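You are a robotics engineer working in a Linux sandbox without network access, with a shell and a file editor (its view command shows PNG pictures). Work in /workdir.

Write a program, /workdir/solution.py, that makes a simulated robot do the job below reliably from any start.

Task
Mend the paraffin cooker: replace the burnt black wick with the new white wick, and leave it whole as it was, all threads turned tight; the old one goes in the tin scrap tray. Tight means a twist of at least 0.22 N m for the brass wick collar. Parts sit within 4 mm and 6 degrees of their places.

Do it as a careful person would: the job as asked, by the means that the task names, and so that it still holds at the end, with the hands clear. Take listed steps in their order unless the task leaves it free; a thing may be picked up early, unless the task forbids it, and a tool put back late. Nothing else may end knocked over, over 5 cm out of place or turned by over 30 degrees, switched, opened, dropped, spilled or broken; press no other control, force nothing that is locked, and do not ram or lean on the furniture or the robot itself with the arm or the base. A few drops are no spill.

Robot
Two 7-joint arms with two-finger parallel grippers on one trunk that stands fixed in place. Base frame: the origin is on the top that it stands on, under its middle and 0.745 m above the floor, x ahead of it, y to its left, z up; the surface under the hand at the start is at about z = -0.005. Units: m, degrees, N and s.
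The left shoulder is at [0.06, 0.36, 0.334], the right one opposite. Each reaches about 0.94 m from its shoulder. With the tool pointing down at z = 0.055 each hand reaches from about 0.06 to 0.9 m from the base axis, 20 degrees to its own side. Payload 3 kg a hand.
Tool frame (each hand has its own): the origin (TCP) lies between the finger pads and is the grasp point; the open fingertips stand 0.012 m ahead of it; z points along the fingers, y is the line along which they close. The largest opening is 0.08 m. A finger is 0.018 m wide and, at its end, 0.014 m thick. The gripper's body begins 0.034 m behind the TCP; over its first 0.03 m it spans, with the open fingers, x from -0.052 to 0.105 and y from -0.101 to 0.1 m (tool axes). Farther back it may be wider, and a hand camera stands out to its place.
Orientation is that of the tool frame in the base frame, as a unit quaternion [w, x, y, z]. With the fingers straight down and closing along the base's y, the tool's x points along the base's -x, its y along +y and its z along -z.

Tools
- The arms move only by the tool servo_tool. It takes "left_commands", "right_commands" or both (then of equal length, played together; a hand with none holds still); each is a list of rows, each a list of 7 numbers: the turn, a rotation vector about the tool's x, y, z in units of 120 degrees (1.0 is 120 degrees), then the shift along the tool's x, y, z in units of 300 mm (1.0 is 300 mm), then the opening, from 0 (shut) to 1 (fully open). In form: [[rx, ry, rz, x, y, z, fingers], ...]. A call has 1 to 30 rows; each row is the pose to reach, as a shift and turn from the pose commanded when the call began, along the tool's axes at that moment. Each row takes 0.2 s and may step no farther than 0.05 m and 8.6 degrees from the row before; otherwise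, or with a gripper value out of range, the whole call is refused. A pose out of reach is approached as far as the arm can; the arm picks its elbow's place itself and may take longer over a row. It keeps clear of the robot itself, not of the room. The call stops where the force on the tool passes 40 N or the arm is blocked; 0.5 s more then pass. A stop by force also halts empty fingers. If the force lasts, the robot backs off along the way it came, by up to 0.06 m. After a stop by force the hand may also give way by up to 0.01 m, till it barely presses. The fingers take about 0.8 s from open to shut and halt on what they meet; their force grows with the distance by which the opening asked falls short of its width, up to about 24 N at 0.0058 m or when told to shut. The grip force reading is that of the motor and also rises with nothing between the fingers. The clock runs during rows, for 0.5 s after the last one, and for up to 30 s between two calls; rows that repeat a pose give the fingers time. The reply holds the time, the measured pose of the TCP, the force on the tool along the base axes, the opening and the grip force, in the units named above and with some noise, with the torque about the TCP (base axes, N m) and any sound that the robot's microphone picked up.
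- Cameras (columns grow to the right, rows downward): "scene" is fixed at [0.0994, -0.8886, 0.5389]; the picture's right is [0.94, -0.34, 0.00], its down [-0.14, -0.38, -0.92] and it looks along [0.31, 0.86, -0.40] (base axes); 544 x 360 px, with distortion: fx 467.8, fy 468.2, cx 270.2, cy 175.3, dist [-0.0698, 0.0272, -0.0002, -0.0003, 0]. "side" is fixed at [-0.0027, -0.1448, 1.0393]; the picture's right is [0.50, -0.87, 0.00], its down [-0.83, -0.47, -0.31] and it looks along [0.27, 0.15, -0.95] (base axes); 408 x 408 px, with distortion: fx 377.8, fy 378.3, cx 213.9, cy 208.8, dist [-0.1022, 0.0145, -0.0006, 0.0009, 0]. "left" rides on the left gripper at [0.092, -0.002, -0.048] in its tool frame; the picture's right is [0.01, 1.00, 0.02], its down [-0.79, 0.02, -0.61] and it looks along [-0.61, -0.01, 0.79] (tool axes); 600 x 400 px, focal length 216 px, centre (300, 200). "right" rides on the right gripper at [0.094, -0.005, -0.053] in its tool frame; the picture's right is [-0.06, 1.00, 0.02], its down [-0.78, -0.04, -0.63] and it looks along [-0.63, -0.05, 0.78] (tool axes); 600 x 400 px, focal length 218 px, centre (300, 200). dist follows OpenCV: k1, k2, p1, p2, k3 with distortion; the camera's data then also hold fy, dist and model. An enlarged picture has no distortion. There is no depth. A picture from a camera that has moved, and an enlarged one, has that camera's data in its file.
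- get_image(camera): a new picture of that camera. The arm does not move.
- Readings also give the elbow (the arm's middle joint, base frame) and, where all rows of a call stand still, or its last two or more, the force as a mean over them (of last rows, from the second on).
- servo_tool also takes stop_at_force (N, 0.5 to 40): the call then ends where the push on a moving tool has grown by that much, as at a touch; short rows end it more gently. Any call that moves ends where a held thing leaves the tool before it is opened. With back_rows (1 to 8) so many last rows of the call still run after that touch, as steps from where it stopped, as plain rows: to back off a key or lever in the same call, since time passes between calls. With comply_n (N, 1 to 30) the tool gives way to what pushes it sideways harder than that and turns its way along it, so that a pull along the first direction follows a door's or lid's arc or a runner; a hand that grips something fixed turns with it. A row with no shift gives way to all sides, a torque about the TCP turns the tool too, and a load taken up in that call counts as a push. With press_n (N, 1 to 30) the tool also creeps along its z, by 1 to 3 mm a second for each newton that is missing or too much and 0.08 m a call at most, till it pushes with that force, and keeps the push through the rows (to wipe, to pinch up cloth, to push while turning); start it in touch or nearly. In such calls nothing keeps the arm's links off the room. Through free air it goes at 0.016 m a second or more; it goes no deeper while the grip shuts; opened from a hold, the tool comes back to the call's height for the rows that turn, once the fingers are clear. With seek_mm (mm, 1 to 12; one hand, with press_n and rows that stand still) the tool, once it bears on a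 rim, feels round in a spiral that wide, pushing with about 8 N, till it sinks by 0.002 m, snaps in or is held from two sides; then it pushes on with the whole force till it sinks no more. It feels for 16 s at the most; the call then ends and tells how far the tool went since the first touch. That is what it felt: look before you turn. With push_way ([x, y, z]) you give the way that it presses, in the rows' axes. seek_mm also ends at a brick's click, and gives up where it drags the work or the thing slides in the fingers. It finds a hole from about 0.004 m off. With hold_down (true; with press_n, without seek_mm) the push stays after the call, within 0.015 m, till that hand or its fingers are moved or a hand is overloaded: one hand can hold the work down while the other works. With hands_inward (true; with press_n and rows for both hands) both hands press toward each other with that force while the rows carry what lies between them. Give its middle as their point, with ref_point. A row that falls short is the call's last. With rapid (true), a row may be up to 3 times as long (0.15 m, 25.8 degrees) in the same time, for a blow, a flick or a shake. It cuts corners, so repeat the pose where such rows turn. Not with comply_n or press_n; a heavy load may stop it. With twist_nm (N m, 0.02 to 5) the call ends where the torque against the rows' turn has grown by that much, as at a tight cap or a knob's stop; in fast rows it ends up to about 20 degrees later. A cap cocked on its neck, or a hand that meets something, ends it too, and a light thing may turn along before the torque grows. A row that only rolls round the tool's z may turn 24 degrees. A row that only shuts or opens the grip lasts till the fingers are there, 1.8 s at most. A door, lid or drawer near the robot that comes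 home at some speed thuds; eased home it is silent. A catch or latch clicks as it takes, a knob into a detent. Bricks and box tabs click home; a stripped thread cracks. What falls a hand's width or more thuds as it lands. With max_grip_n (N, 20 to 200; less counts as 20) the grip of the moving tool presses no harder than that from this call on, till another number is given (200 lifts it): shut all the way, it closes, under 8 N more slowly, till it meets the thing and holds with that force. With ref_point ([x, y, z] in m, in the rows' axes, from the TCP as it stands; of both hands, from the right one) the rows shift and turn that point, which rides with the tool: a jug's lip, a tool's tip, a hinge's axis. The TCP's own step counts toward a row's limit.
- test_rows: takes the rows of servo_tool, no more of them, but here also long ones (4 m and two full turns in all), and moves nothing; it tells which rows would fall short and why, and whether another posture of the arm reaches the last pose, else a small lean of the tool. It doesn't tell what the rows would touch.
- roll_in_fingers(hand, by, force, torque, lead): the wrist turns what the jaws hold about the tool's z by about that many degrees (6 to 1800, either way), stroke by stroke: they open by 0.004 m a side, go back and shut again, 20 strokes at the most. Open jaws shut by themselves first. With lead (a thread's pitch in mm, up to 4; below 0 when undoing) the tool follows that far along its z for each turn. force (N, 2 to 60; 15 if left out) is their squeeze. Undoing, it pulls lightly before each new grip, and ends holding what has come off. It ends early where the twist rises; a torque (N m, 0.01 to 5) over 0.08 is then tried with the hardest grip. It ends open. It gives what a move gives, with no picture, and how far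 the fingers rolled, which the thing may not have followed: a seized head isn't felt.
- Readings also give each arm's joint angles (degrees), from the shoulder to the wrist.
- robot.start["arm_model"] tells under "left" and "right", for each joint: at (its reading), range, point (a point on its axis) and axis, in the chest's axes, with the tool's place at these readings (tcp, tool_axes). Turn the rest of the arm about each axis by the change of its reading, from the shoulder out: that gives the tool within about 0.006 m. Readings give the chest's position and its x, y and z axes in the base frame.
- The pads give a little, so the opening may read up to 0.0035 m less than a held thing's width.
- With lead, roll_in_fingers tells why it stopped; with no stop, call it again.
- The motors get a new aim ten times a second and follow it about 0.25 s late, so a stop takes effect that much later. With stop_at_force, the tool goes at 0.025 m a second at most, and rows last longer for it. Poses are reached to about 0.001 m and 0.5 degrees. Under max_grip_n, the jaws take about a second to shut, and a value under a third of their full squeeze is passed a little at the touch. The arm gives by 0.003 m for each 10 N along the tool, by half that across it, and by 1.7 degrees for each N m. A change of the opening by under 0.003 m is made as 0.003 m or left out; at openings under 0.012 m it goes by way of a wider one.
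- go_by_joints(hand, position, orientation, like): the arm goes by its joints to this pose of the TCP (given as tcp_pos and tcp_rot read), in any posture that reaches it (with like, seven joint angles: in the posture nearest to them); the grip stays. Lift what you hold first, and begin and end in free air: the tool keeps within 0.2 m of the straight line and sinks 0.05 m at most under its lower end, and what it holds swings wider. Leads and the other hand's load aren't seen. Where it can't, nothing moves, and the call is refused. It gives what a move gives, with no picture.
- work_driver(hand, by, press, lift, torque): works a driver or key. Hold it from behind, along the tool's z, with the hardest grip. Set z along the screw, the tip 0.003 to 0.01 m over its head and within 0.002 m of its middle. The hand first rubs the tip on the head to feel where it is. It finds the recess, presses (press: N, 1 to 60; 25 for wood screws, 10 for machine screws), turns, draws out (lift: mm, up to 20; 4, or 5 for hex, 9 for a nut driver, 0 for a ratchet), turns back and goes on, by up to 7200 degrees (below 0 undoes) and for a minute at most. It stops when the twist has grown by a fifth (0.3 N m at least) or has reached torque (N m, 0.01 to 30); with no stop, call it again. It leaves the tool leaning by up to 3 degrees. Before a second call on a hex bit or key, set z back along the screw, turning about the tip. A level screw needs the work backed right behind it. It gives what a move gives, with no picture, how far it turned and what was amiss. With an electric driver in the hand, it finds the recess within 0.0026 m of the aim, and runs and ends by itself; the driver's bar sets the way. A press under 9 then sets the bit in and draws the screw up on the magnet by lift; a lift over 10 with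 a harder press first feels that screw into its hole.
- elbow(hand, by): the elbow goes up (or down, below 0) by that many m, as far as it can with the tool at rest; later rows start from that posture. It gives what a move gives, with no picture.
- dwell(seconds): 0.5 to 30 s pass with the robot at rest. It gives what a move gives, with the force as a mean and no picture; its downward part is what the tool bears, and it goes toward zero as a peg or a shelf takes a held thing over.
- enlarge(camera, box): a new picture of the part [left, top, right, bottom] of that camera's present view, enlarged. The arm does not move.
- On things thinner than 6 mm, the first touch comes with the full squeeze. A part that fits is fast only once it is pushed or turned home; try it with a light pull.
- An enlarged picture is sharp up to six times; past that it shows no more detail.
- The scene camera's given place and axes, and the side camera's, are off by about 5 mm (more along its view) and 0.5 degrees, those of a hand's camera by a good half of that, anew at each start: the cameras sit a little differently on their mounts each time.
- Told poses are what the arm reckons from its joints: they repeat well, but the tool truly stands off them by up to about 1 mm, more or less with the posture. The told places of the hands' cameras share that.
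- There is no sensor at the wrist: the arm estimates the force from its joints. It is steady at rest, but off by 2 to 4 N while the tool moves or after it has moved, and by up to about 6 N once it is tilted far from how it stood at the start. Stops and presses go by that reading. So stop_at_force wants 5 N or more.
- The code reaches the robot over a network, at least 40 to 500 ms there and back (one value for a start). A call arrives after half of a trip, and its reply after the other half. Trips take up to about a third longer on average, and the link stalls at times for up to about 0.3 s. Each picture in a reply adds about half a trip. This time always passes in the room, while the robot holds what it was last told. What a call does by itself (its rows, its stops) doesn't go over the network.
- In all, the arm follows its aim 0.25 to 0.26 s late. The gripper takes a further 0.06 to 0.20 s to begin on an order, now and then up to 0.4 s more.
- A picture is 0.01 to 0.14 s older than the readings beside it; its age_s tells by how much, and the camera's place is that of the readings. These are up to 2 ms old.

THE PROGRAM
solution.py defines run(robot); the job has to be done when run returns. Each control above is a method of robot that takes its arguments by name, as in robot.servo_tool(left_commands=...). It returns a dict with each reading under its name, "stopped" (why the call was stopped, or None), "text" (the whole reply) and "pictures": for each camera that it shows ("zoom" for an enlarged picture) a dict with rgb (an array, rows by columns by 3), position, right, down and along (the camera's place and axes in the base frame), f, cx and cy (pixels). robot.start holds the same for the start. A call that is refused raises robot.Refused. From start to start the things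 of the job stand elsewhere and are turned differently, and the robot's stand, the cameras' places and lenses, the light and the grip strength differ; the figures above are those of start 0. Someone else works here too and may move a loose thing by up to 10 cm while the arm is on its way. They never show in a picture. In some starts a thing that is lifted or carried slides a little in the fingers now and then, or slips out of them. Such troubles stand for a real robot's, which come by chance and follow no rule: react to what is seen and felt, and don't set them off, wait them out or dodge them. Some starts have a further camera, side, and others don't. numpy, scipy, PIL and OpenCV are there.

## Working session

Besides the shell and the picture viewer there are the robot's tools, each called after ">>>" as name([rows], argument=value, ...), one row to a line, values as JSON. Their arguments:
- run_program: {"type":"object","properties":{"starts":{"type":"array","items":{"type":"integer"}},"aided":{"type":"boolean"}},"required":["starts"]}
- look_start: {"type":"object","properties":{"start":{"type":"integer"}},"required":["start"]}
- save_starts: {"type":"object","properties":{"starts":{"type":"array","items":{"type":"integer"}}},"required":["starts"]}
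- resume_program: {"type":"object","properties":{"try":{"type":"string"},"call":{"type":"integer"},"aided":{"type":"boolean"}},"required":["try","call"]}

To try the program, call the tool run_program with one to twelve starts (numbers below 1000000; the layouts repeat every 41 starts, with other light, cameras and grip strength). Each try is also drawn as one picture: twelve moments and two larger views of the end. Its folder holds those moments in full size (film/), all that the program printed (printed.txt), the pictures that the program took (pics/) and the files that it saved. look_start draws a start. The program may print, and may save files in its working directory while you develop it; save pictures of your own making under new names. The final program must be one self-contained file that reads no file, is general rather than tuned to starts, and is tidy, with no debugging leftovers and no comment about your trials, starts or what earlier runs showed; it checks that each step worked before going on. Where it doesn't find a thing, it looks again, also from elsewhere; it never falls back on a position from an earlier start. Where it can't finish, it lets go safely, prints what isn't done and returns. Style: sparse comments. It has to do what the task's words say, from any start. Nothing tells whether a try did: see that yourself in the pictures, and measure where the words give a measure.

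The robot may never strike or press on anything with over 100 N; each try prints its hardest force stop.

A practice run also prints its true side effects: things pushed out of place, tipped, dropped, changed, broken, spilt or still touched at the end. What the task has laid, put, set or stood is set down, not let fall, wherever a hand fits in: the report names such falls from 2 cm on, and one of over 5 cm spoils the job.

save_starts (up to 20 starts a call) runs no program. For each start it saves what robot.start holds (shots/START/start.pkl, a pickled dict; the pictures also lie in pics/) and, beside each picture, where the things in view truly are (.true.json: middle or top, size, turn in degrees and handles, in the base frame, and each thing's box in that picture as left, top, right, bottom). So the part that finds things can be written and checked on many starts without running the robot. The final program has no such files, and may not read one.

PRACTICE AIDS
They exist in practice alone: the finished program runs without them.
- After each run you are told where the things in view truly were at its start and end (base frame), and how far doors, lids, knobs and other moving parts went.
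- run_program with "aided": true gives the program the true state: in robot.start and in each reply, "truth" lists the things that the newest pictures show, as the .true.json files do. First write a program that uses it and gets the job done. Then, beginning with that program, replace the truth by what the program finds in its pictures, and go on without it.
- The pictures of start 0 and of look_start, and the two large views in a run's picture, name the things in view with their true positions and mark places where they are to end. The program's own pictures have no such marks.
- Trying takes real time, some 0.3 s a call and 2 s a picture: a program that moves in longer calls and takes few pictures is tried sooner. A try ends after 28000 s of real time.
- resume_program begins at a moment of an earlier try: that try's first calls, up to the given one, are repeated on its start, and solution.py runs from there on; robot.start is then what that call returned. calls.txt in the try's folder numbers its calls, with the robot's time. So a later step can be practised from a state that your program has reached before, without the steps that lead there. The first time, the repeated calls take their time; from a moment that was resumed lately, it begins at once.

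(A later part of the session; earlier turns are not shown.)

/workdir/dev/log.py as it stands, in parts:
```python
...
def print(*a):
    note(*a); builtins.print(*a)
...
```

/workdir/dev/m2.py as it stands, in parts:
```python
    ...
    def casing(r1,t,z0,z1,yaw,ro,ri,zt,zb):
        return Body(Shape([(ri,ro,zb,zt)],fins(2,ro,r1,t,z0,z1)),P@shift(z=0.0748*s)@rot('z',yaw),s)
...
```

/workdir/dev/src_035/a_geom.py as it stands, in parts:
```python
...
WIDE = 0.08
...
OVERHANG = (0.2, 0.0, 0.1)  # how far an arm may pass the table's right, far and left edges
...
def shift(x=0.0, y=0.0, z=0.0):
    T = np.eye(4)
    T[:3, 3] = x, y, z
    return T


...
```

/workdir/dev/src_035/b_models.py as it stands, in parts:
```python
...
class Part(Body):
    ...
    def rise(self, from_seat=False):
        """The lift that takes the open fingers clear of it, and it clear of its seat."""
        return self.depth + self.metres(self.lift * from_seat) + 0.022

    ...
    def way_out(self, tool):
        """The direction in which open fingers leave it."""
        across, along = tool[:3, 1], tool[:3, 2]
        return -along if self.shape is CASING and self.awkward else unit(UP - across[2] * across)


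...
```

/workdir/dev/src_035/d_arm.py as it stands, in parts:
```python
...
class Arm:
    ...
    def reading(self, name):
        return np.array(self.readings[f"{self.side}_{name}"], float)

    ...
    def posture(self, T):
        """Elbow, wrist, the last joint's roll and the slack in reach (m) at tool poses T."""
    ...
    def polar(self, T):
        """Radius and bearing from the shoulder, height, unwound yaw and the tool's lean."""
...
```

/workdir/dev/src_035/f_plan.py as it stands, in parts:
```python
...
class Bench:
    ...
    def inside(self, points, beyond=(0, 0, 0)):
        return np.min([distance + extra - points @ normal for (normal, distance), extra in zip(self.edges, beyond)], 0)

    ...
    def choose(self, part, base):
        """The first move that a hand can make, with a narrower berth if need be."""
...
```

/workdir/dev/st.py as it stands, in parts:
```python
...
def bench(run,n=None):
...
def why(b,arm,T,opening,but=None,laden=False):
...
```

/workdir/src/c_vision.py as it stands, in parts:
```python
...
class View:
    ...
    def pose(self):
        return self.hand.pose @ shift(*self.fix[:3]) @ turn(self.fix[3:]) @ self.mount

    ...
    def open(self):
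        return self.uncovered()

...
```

View /workdir/v/a.png

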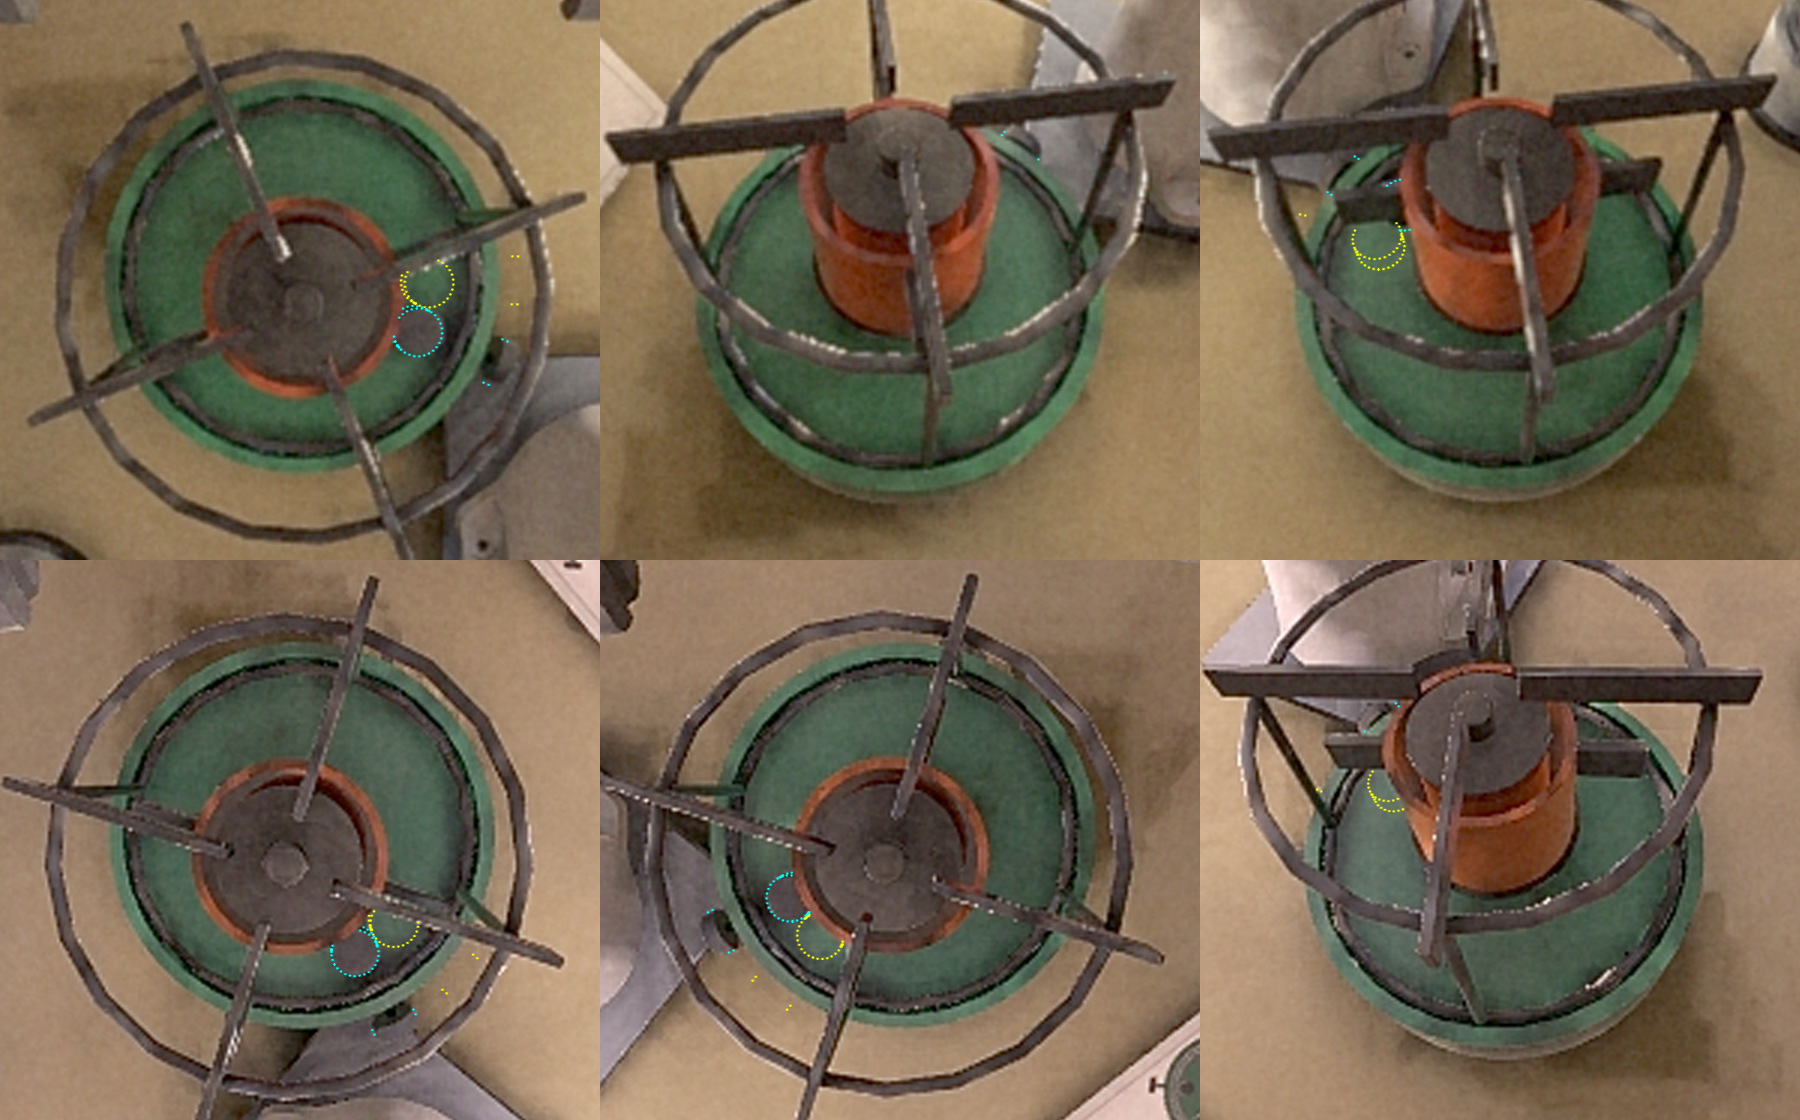

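```bash
cd /workdir && for r in 151 152; do grep -B6 -A4 'passed its limit' runs/036_start$r/log.txt | sed 's/  */ /g' | cut -c1-150; echo; done; cd dev; export OMP_NUM_THREADS=1; cat > t22.py <<'E'
from tp import *
b=bench('036_start147',33); b.ghosts=[]; p=b.casing
p.pose=bench('036_start147',999).casing.pose
m,t,arm,grip,goal=b.choose(p,None); T=shift(*p.rise()*p.way_out(p.pose@grip))@p.pose@grip
print(arm.side,arm.polar(T),why(b,arm,T,WIDE,None),why(b,arm,T,WIDE,p))
E
python3 t22.py
```

```text
 620.3 l n 9 [443. 123. 91.5] yaw -142.6 lean 0.3 0.1 F [ 0.7 -1. -0.3] tz -0.02 w 54.2 32 el 0.01 sl 0.04 
 622.8 l n 9 [503.8 204.6 70.9] yaw -131.3 lean -0.0 -0.3 F [ 0.7 -1. 1. ] tz -0.08 w 54.2 32 el 0.03 sl 0.04 
 ! left hand out of reach, approached as far as the arm can: row 1
 627.5 l n 9 [570.1 299.7 50.7] yaw -120.4 lean 0.1 -0.2 F [ 0. -0.7 0.6] tz 0.22 w 54.2 32 el 0.01 sl 0.04 
 held v49 m 0.85 slip [-0.2 0.3 0. ] [-0. -0. -0.] err [-0.4 1. ] z -0.5 tilt 0
 629.6 l n 4 [570.1 299.6 46.3] yaw -120.4 lean 0.1 -0.2 F [ 0.6 -1.2 0.6] tz 0.21 w 54.2 32 el 0.01 sl 0.04 stop_at_force=8
 ! stopped in row 20 (left hand): the force on the tool passed its limit at 40 N (the readings are from after the stop)
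 634.3 l n20 [570.8 299.8 12.8] yaw -120.4 lean 0.1 -0.2 F [ 0.8 -1.4 1.2] tz 0.01 w 54.2 32 el 0.01 sl 0.03 stop_at_force=7
 held v50 m 0.84 slip [0. 0. 0.3] [-0. 0.2 0. ] err [0.3 1.1] z -0.7 tilt 0
down collar [0.355 0.137 0.419] 0.17 
 636.0 l n 1 [570.7 299.7 12.8] yaw -120.4 lean 0.1 -0.2 F [ 0.7 -1.4 1.2] tz 0.00 w 65.3 0 el 0.01 sl 0.03 

 cap 0.63 76.1
 cap z 5.92 0.86
 1072.7 l n 1 [ 339.9 -136.3 169.5] yaw -25.8 lean -0.1 -0.2 F [-2.3 0.9 -0.6] tz -0.16 w 66.9 0 el 0.02 sl 0.07 stop_at_force=15
 1077.9 l n23 [ 339.9 -136.4 69.8] yaw -25.8 lean -0.1 -0.2 F [-2.2 0.3 1. ] tz -0.13 w 66.9 0 el 0.03 sl 0.06 stop_at_force=10
 ! left hand out of reach, approached as far as the arm can: row 1
 1080.7 l n 1 [ 339.9 -136.2 69.6] yaw -25.5 lean -0.1 0.2 F [-2.1 0.2 1.2] tz -0.32 w 56.2 36 el 0.03 sl 0.06 
 ! stopped in row 6 (left hand): the force on the tool passed its limit at 40 N (the readings are from after the stop)
 1082.4 l n26 [ 339.5 -136.2 71.2] yaw -39.0 lean -0.4 0.2 F [-3.4 0.4 -1. ] tz -0.20 w 55.9 35 el 0.03 sl 0.06 
 1083.2 l n 1 [ 339.6 -136.2 71.3] yaw -39.0 lean -0.5 0.2 F [-3.5 0.3 -1. ] tz -0.19 w 55.9 35 el 0.03 sl 0.06 
stroke 174.96 -9.12 None
 1084.3 l n 1 [ 339.6 -136.2 71.2] yaw -39.0 lean -0.5 0.2 F [-3.5 0.4 -0.4] tz -0.20 w 66.9 0 el 0.03 sl 0.06 

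right [  0.4    -29.5517  -0.2574   6.2148   4.5805  44.5653] wallL -43 wall 21 CASING[  9 -40  12] 23 wallL -43 wall 21 HANDL0 45
```

```bash
cd /workdir && grep -E '^stroke|^==|^Again|cap z|see v.* tank' runs/036_start152/log.txt | awk '/^stroke/{s=$2" "$3} /see v/{r=$0; sub(/.*tankyaw/,"",r)} /cap z/{printf "[%s:%s z%s] ",s,r,$3} /^==|^Again/{print "\n"$0}' | sed 's/ cz \[[0-9., ]*\]//g; s/\.0 / /g' | sed -n '/== collar/,$p' | head -30
```

```text
== collar None left 0 [0.57 0.25]  0 -> 0 94
[-20 14.24: -100 rel 20 z0.21] [-40 0.0: -100 rel 61 z0.59] [-200 0.0: -100 rel -99 z1.66] [-200 0.0: -100 rel 102 z2.28] [-200 0.0: -100 rel -58 z3.2] [-200 0.0: -100 rel 142 z3.97] [-200 0.0: -99 rel -19 z4.68] [-200 0.0: -99 rel -179 z5.43] [-200 0.0: -99 rel -179 z5.68] [-200 0.0: -99 rel 21 z5.65] [-200 0.0: -99 rel 21 z11.7] 
Again collar Lost [] carry/take/creep/move/play/send 655

== collar None left 0 [0.57 0.25]  0 -> 0 107
[-20 14.44: -87 rel 21 z5.99] [-40 0.0: -61 rel 22 z6.4] [38.74 -8.93: -61 rel -17 z5.75] [38.01 -8.9: -60 rel -57 z5.6] [37.86 -9.05: -60 rel -94 z5.5] [37.81 -8.97: -60 rel -132 z5.41] [-20 14.44: -51 rel -131 z5.45] [-40 0.0: -24 rel -131 z5.5] [75.17 -8.95: -24 rel 156 z5.61] [74.61 -8.9: -24 rel 82 z5.76] [74.62 -9.07: -24 rel 5 z5.79] [74.25 -8.88: -24 rel -69 z5.75] [-20 14.16: -6 rel -69 z5.63] [-40 0.0: 24 rel -68 z5.7] [122.77 -9.0: 24 rel 169 z6.38] [122.46 -9.1: 24 rel 44 z6.66] [122.28 -8.95: 24 rel -77 z6.84] [122.25 -8.9: 24 rel 160 z6.77] [-20 14.36: 38 rel 161 z6.41] [-40 0.0: 77 rel 161 z6.19] [175.09 -8.95: 76 rel -14 z5.84] [174.66 -9.0: 76 rel 172 z5.92] [174.96 -9.12: 76 rel 159 z6.03] [174.89 -9.18: 77 rel -20 z6.04] [-20 14.4: 80 rel -20 z5.99] [-40 0.0: 119 rel -20 z5.94] [-142.85 -9.05: 119 rel 124 z6.91] [-142.31 -9.0: 119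 rel -94 z6.65] [-142.04 -8.97: 119 rel 48 z6.85] [-142.27 -8.97: 119 rel -169 z6.84] [-20 14.6: 119 rel -150 z6.08] [-40 0.0: 119 rel -110 z6.02] [-200 0.0: 119 rel 90 z5.95] [-200 0.0: 119 rel -69 z6.41] [-200 0.0: 119 rel 130 z6.65] [-200 0.0: 119 rel -31 z6.7] [-200 0.0: 119 rel 169 z6.7] [-200 0.0: 119 rel 9 z6.36] [-200 0.0: 119 rel 9 z11.71] 
Again collar Lost [] carry/take/creep/move/play/send 1399

== collar None left 0 [0.57 0.25]  0 -> 0 135
[-142.44 -9.03: 119 rel 149 z7.37] [-141.96 -8.9: 119 rel -71 z7.4] [-142.18 -8.95: 119 rel 72 z6.76] [-141.98 -8.97: 119 rel -145 z7.36] [-20 14.24: 119 rel -125 z6.28] [-40 0.0: 119 rel -85 z5.99] [-200 0.0: 119 rel 116 z6.47] [-200 0.0: 119 rel -44 z6.61] [-200 0.0: 119 rel 156 z6.74] [-200 0.0: 119 rel -4 z6.43] [-200 0.0: 119 rel -163 z6.53] [-200 0.0: 119 rel 37 z6.55] [-200 0.0: 119 rel 37 z12.4] 
== burnt wick tray left 35 [0.169 0.182]  0 -> 0 145

== new wick tank left 7 [ 0.339 -0.139]  0 -> 0 149

== collar tank left 0 [ 0.339 -0.139]  0 -> 0 154
[190 5.38: 119 rel 168 z4.71] [190 5.42: 119 rel -22 z4.49] [190 5.38: 119 rel 148 z3.82] [190 5.42: 119 rel -42 z3.02] [56 5.37: 119 rel -98 z2.62] [56 5.28: 119 rel -154 z2.36] [56 5.38: 119 rel 150 z2.15] [56 5.47: 119 rel 94 z1.92] [56 5.46: 119 rel 38 z1.67] [56 5.38: 119 rel -18 z1.47] [56 5.33: 119 rel -73 z1.22] [56 5.43: 119 rel -129 z1.02] [56 5.37: 119 rel 174 z0.8] [56 5.43: 87 rel 151 z0.64] [177.99 -9.0: -90 rel 151 z0.52] [12 12.6: -91 rel 151 z0.28] [12 12.63: -99 rel 150 z-0.21] 
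== inner sleeve tank right 0 [ 0.339 -0.137]  0 -> 0 165

== outer sleeve tank right 7 [ 0.339 -0.137]  0 -> 0 170

== casing tank right 0 [ 0.339 -0.137]  0 -> 0 173

== flame spreader tank right 0 [ 0.339 -0.137]  0 -> 0 181

== pot stand tank right 28 [ 0.339 -0.138]  0 -> 0 185
```

```bash
cd /workdir/dev; export OMP_NUM_THREADS=1; cat > t23.py <<'E'
from tp import *
for run,ns in (('036_start151',(48,49,50,51)),('036_start152',(84,85,86,87))):
    for n in ns:
        try: b=bench(run,n)
        except Exception: continue
        a=b.arm; print(run,n,round(a.readings['clock']),a.reading('joint angles'),a.posture(a.pose)[2].round())
    print(a.readings['arm_model']['left']['range'],a.mid_roll)
E
python3 t23.py; cd ..; grep -c 'out of reach, appr' runs/03[46]_*/log.txt | grep -v ':0' | tr '\n' ' '; grep -h -A1 'out of reach, appr' runs/03[46]_*/log.txt | grep -v '^--' | grep -v 'out of reach' | sed 's/  */ /g' | cut -c1-140 | head -30; awk '$1>=395 && $1<=400' runs/036_start151/calls.txt | cut -c1-150 | head -3; grep -n -E ' 6[23][0-9]\.' runs/036_start151/calls.txt | cut -c1-120 | head -12
```

```text
036_start151 48 606 [  78.7   31.2   -9.1  117.2    9.    32.4 -112.4] 62.0
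036_start151 49 628 [  12.1   25.2   -4.7  133.3    5.7   21.9 -117.8] 69.0
036_start151 50 634 [  10.9   31.1   -3.3  131.6    6.2   17.6 -118.3] 69.0
036_start151 51 639 [  11.4   23.6   -4.1  133.6    4.6   23.1 -117.1] 69.0
[[-164.0, 164.0], [-99.0, 99.0], [-164.0, 164.0], [6.0, 174.0], [-164.0, 164.0], [-33.0, 179.0], [-209.0, 119.0]] 45.0
036_start152 84 1028 [  56.7   28.     3.7  122.6   -4.    29.4 -122.3] 80.0
036_start152 85 1050 [ 64.6  16.7  -4.1 122.5   1.7  41.1  33.7] -80.0
036_start152 86 1071 [ 47.8  16.8  12.9 122.8  -5.9  40.7  38.9] -80.0
036_start152 87 1088 [ 46.   17.1  14.7 122.6  -6.2  41.2  39.3] -80.0
[[-164.0, 164.0], [-99.0, 99.0], [-164.0, 164.0], [6.0, 174.0], [-164.0, 164.0], [-33.0, 179.0], [-209.0, 119.0]] 45.0
runs/034_start124/log.txt:13 runs/034_start125/log.txt:6 runs/034_start126/log.txt:14 runs/034_start127/log.txt:13 runs/034_start128/log.txt:16 runs/034_start129/log.txt:18 runs/034_start130/log.txt:12 runs/034_start131/log.txt:11 runs/034_start132/log.txt:16 runs/034_start133/log.txt:7 runs/034_start134/log.txt:10 runs/034_start135/log.txt:6 runs/036_start146/log.txt:74 runs/036_start147/log.txt:93 runs/036_start148/log.txt:76 runs/036_start149/log.txt:59 runs/036_start150/log.txt:60 runs/036_start151/log.txt:58 runs/036_start152/log.txt:117 runs/036_start153/log.txt:64 runs/036_start154/log.txt:37 runs/036_start155/log.txt:51 runs/036_start156/log.txt:53 runs/036_start157/log.txt:56  434.7 r n12 [ 367.3 -357.5 391.3] yaw -26.5 lean 0.1 7.0 F [-2. -2. -0.1] tz -0.22 w 79.9 0 el 0.09 sl 0.08 
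 439.7 r n12 [ 259.2 -115.8 188.1] yaw -3.2 lean 0.2 14.1 F [-1.3 -0.2 1. ] tz -0.14 w 79.9 0 el 0.06 sl 0.05 
 568.2 l n 1 [ 259.1 -115.7 71. ] yaw -212.0 lean 0.0 0.1 F [0.8 0.2 2.8] tz -0.01 w 58.0 30 el 0.06 sl 0.05 
 588.7 l n 1 [ 259.1 -116. 71.7] yaw -212.2 lean -0.0 -0.1 F [ 0.8 -0.3 1. ] tz 0.01 w 58.3 30 el 0.06 sl 0.05 
 610.6 l n 1 [ 258.8 -115.6 72.4] yaw -212.0 lean -0.4 -0.2 F [ 1.2 -0.4 1.6] tz -0.07 w 58.0 30 el 0.06 sl 0.05 
 633.2 l n 1 [ 259.3 -115.1 73.4] yaw -212.3 lean 0.2 0.2 F [ 0.5 -0.9 1.5] tz -0.05 w 58.0 30 el 0.06 sl 0.05 
 654.4 l n 1 [ 259.8 -115.7 74.2] yaw -168.7 lean 0.1 0.0 F [ 1.6 -1. 1.9] tz -0.06 w 57.2 30 el 0.07 sl 0.05 
 835.0 l n 1 [ 259.1 -115.8 68.4] yaw -12.4 lean -0.4 -0.1 F [ 1.4 -0.9 1.4] tz 0.07 w 58.3 30 el 0.06 sl 0.05 
 895.2 l n 1 [ 258.9 -115.7 71.3] yaw -12.5 lean -0.0 -0.2 F [ 0.9 -1.5 1.6] tz 0.00 w 58.3 31 el 0.05 sl 0.05 
 916.2 l n 1 [ 258.9 -116. 70.4] yaw -12.5 lean -0.0 0.0 F [ 1.5 -1.8 0.4] tz -0.05 w 58.7 30 el 0.05 sl 0.05 
 1072.5 l n11 [253. 589.8 593.6] yaw 50.1 lean 0.1 0.2 F [ 1.2 -0.9 1.6] tz -0.15 w 79.9 0 el 0.08 sl 0.11 
 1161.2 r n13 [ 252.5 -589.8 594.7] yaw -49.8 lean -0.2 -0.1 F [-0.2 -1.4 0.8] tz -0.14 w 79.9 0 el 0.09 sl 0.11 
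 held v109 m 0.72 slip [0.2 0. 0.5] [ 0. 0. -0.] err [-0.3 -0.1] z 1.3 yaw 0.3 tilt 0
 514.4 l n 1 [ 305.7 -184.9 66.9] yaw -210.6 lean -0.0 0.0 F [0.6 1.5 1.4] tz 0.21 w 55.8 45 el 0.05 sl 0.05 
 557.5 l n 1 [ 306.7 -185.1 66.8] yaw -183.4 lean -0.1 -0.2 F [-0.9 0.9 1.3] tz 0.19 w 55.8 45 el 0.07 sl 0.07 
 732.3 l n 1 [ 307. -185. 62.3] yaw -10.7 lean 0.1 -0.1 F [3.2 1.5 1.3] tz 0.09 w 56.6 45 el 0.06 sl 0.05 
 874.2 l n 1 [ 306.2 -184.4 62.7] yaw -61.0 lean 0.0 -0.2 F [4.4 0.8 0.3] tz 0.01 w 55.8 45 el 0.00 sl 0.07 
 1150.8 r n 2 [ 288.6 -215.8 335.4] yaw 63.0 lean -0.0 21.0 F [ 0.6 0.2 -1.8] tz 0.15 w 3.9 45 el 0.03 sl 0.11 
 see v31 tank m 0.84 moved [-0.5 0.3] -0.15 err [-0. 0.6] z 1.2 yaw 0.3 tilt 0 tankyaw -68 rel 0 cz [0.042, 0.062]
 422.7 l n10 [435.1 347.7 468.3] yaw -28.2 lean -0.3 -0.1 F [ 0.5 -0.3 1. ] tz -0.06 w 79.9 0 el 0.04 sl 0.13 
 682.8 l n 1 [ 290.5 -194.6 57. ] yaw -212.2 lean -0.0 0.0 F [ 1.2 -2.5 0.6] tz -0.19 w 55.0 36 el 0.05 sl 0.05 
 787.6 l n 1 [ 292.7 -194.6 62. ] yaw -207.8 lean -0.1 -0.1 F [ 0.9 -1. -0.2] tz -0.14 w 54.0 36 el 0.05 sl 0.06 
 895.4 l n 1 [ 293.9 -194.1 62.2] yaw -203.0 lean -0.2 -0.3 F [ 1.2 -2.1 0. ] tz -0.06 w 54.9 36 el 0.06 sl 0.06 
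 1063.9 l n 1 [ 291.7 -194.1 60.8] yaw -52.6 lean 0.1 -0.1 F [ 0.5 -1.5 -0.4] tz -0.25 w 54.0 36 el 0.05 sl 0.07 
 1231.0 l n10 [403.8 444.7 410. ] yaw -33.6 lean -0.0 -0.1 F [ 0.8 -1.8 2.7] tz -0.06 w 79.9 0 el 0.06 sl 0.15 
 1423.2 l n 1 [ 291.9 -193.8 58.8] yaw -52.3 lean 0.1 -0.1 F [ 1.3 -1.5 1.7] tz -0.14 w 54.9 36 el 0.05 sl 0.07 
 1450.2 l n 1 [ 291.8 -194.1 58.3] yaw -152.2 lean 0.1 0.2 F [ 1.5 -1.9 2.9] tz -0.23 w 53.8 36 el 0.05 sl 0.07 
 1490.6 l n 1 [ 291. -193.4 58.1] yaw -152.7 lean -0.0 0.1 F [-1.3 0.5 4.2] tz -0.20 w 54.3 36 el 0.05 sl 0.07 
 1512.2 l n 1 [ 291.3 -193.5 58. ] yaw -172.4 lean -0.1 -0.2 F [1.4 0.3 1.4] tz -0.05 w 54.9 36 el 0.03 sl 0.07 
search casing [121] [(0.84, [217, -655, 24], 0), (0.84, [217, -655, 24], 0), (0.84, [217, -655, 24], 0)] 156
395 856.0 s servo_tool
396 858.3 s servo_tool
397 861.0 s servo_tool
279:279 620.3 s servo_tool
280:280 622.8 s servo_tool
281:281 623.8 s elbow
282:282 625.0 s go_by_joints
283:283 627.5 s servo_tool
284:284 627.7 s enlarge
285:285 629.6 s servo_tool
286:286 634.3 s servo_tool
287:287 634.5 s enlarge
288:288 636.0 s servo_tool
289:289 637.9 s servo_tool
290:290 639.0 s servo_tool
```

```bash
cd /workdir/dev; export OMP_NUM_THREADS=1; cat > t23.py <<'E'
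from tp import *
import re,collections
for run,n in (('036_start151',50),('036_start152',86)):
    b=bench(run,n); a=b.arm; T=a.pose if n==50 else shift(z=-0.1)@a.pose
    print(run,b.level,[round(e[1],2) for e in b.edges],[round(float(b.inside(x.shoulder,OVERHANG)),2) for x in b.arms],why(b,a,T,0.055,b.collar))
for run in ('034_start124','034_start134','036_start146','036_start151','036_start154'):
    c=collections.Counter(l.split()[3] for l in open('/workdir/runs/%s/calls.txt'%run) if len(l.split())==4); b=bench(run,19+0*1) if False else bench(run)
    print(run,dict(c),[round(float(b.inside(x.shoulder,OVERHANG)),2) for x in b.arms])
E
python3 t23.py; cd ..; grep -h -B1 '^ *[0-9.]* [lr] n.*stop_at_force=7' runs/03[46]_*/log.txt | grep '!' | sed 's/row [0-9]*//; s/left\|right//; s/[0-9.]* N/N/' | sort | uniq -c; diff dev/src_031/d_arm.py src/d_arm.py
```

```text
036_start151 -0.0019835916406349434 [np.float64(0.71), np.float64(0.75), np.float64(0.59)] [0.32, 0.55] table 3 slack 34 HANDL0 45
036_start152 -0.0035872071074557897 [np.float64(0.75), np.float64(0.74), np.float64(0.53)] [0.27, 0.6] WICK[  0 -28  12] 2 TANK[  0 -28  12] 3 FITTINGS[-9 42 12] 15
034_start124 {'get_image': 35, 'servo_tool': 522, 'go_by_joints': 57, 'enlarge': 80, 'elbow': 13} [0.35, 0.53]
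034_start134 {'get_image': 39, 'servo_tool': 566, 'go_by_joints': 35, 'elbow': 10, 'enlarge': 81} [0.15, 0.51]
036_start146 {'get_image': 17, 'servo_tool': 529, 'elbow': 74, 'go_by_joints': 45, 'enlarge': 95} [0.22, 0.59]
036_start151 {'get_image': 37, 'servo_tool': 497, 'elbow': 58, 'go_by_joints': 49, 'enlarge': 71} [0.32, 0.55]
036_start154 {'get_image': 40, 'servo_tool': 534, 'go_by_joints': 35, 'elbow': 37, 'enlarge': 80} [0.25, 0.62]
      5       ! hardest press of base, trunk or arm so far: N
     15       ! head pan, tilt: [-1.5, 68.3]
      1       ! head pan, tilt: [-1.5, 68.3] | stopped in  ( hand): the force on the tool changed by as much as was asked
     11       ! head pan, tilt: [-2.0, 66.0]
      3       ! head pan, tilt: [-2.0, 66.0] | stopped in  ( hand): the force on the tool changed by as much as was asked
     33       ! stopped in  ( hand): the force on the tool changed by as much as was asked
      1       ! stopped in  ( hand): the force on the tool passed its limit at N (the readings are from after the stop)
26c26
<         self.aim, self.opening, self.fix = self.pose, WIDE, np.zeros(6)
---
>         self.aim, self.opening, self.fix, self.cramped = self.pose, WIDE, np.zeros(6), False
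149c149
<         if self.posture(self.pose)[0][2] - self.reading("elbow")[2] > 0.008:
---
>         if norm(self.posture(self.pose)[0] - self.reading("elbow")) > (0.025 if self.cramped else 0.06):
```

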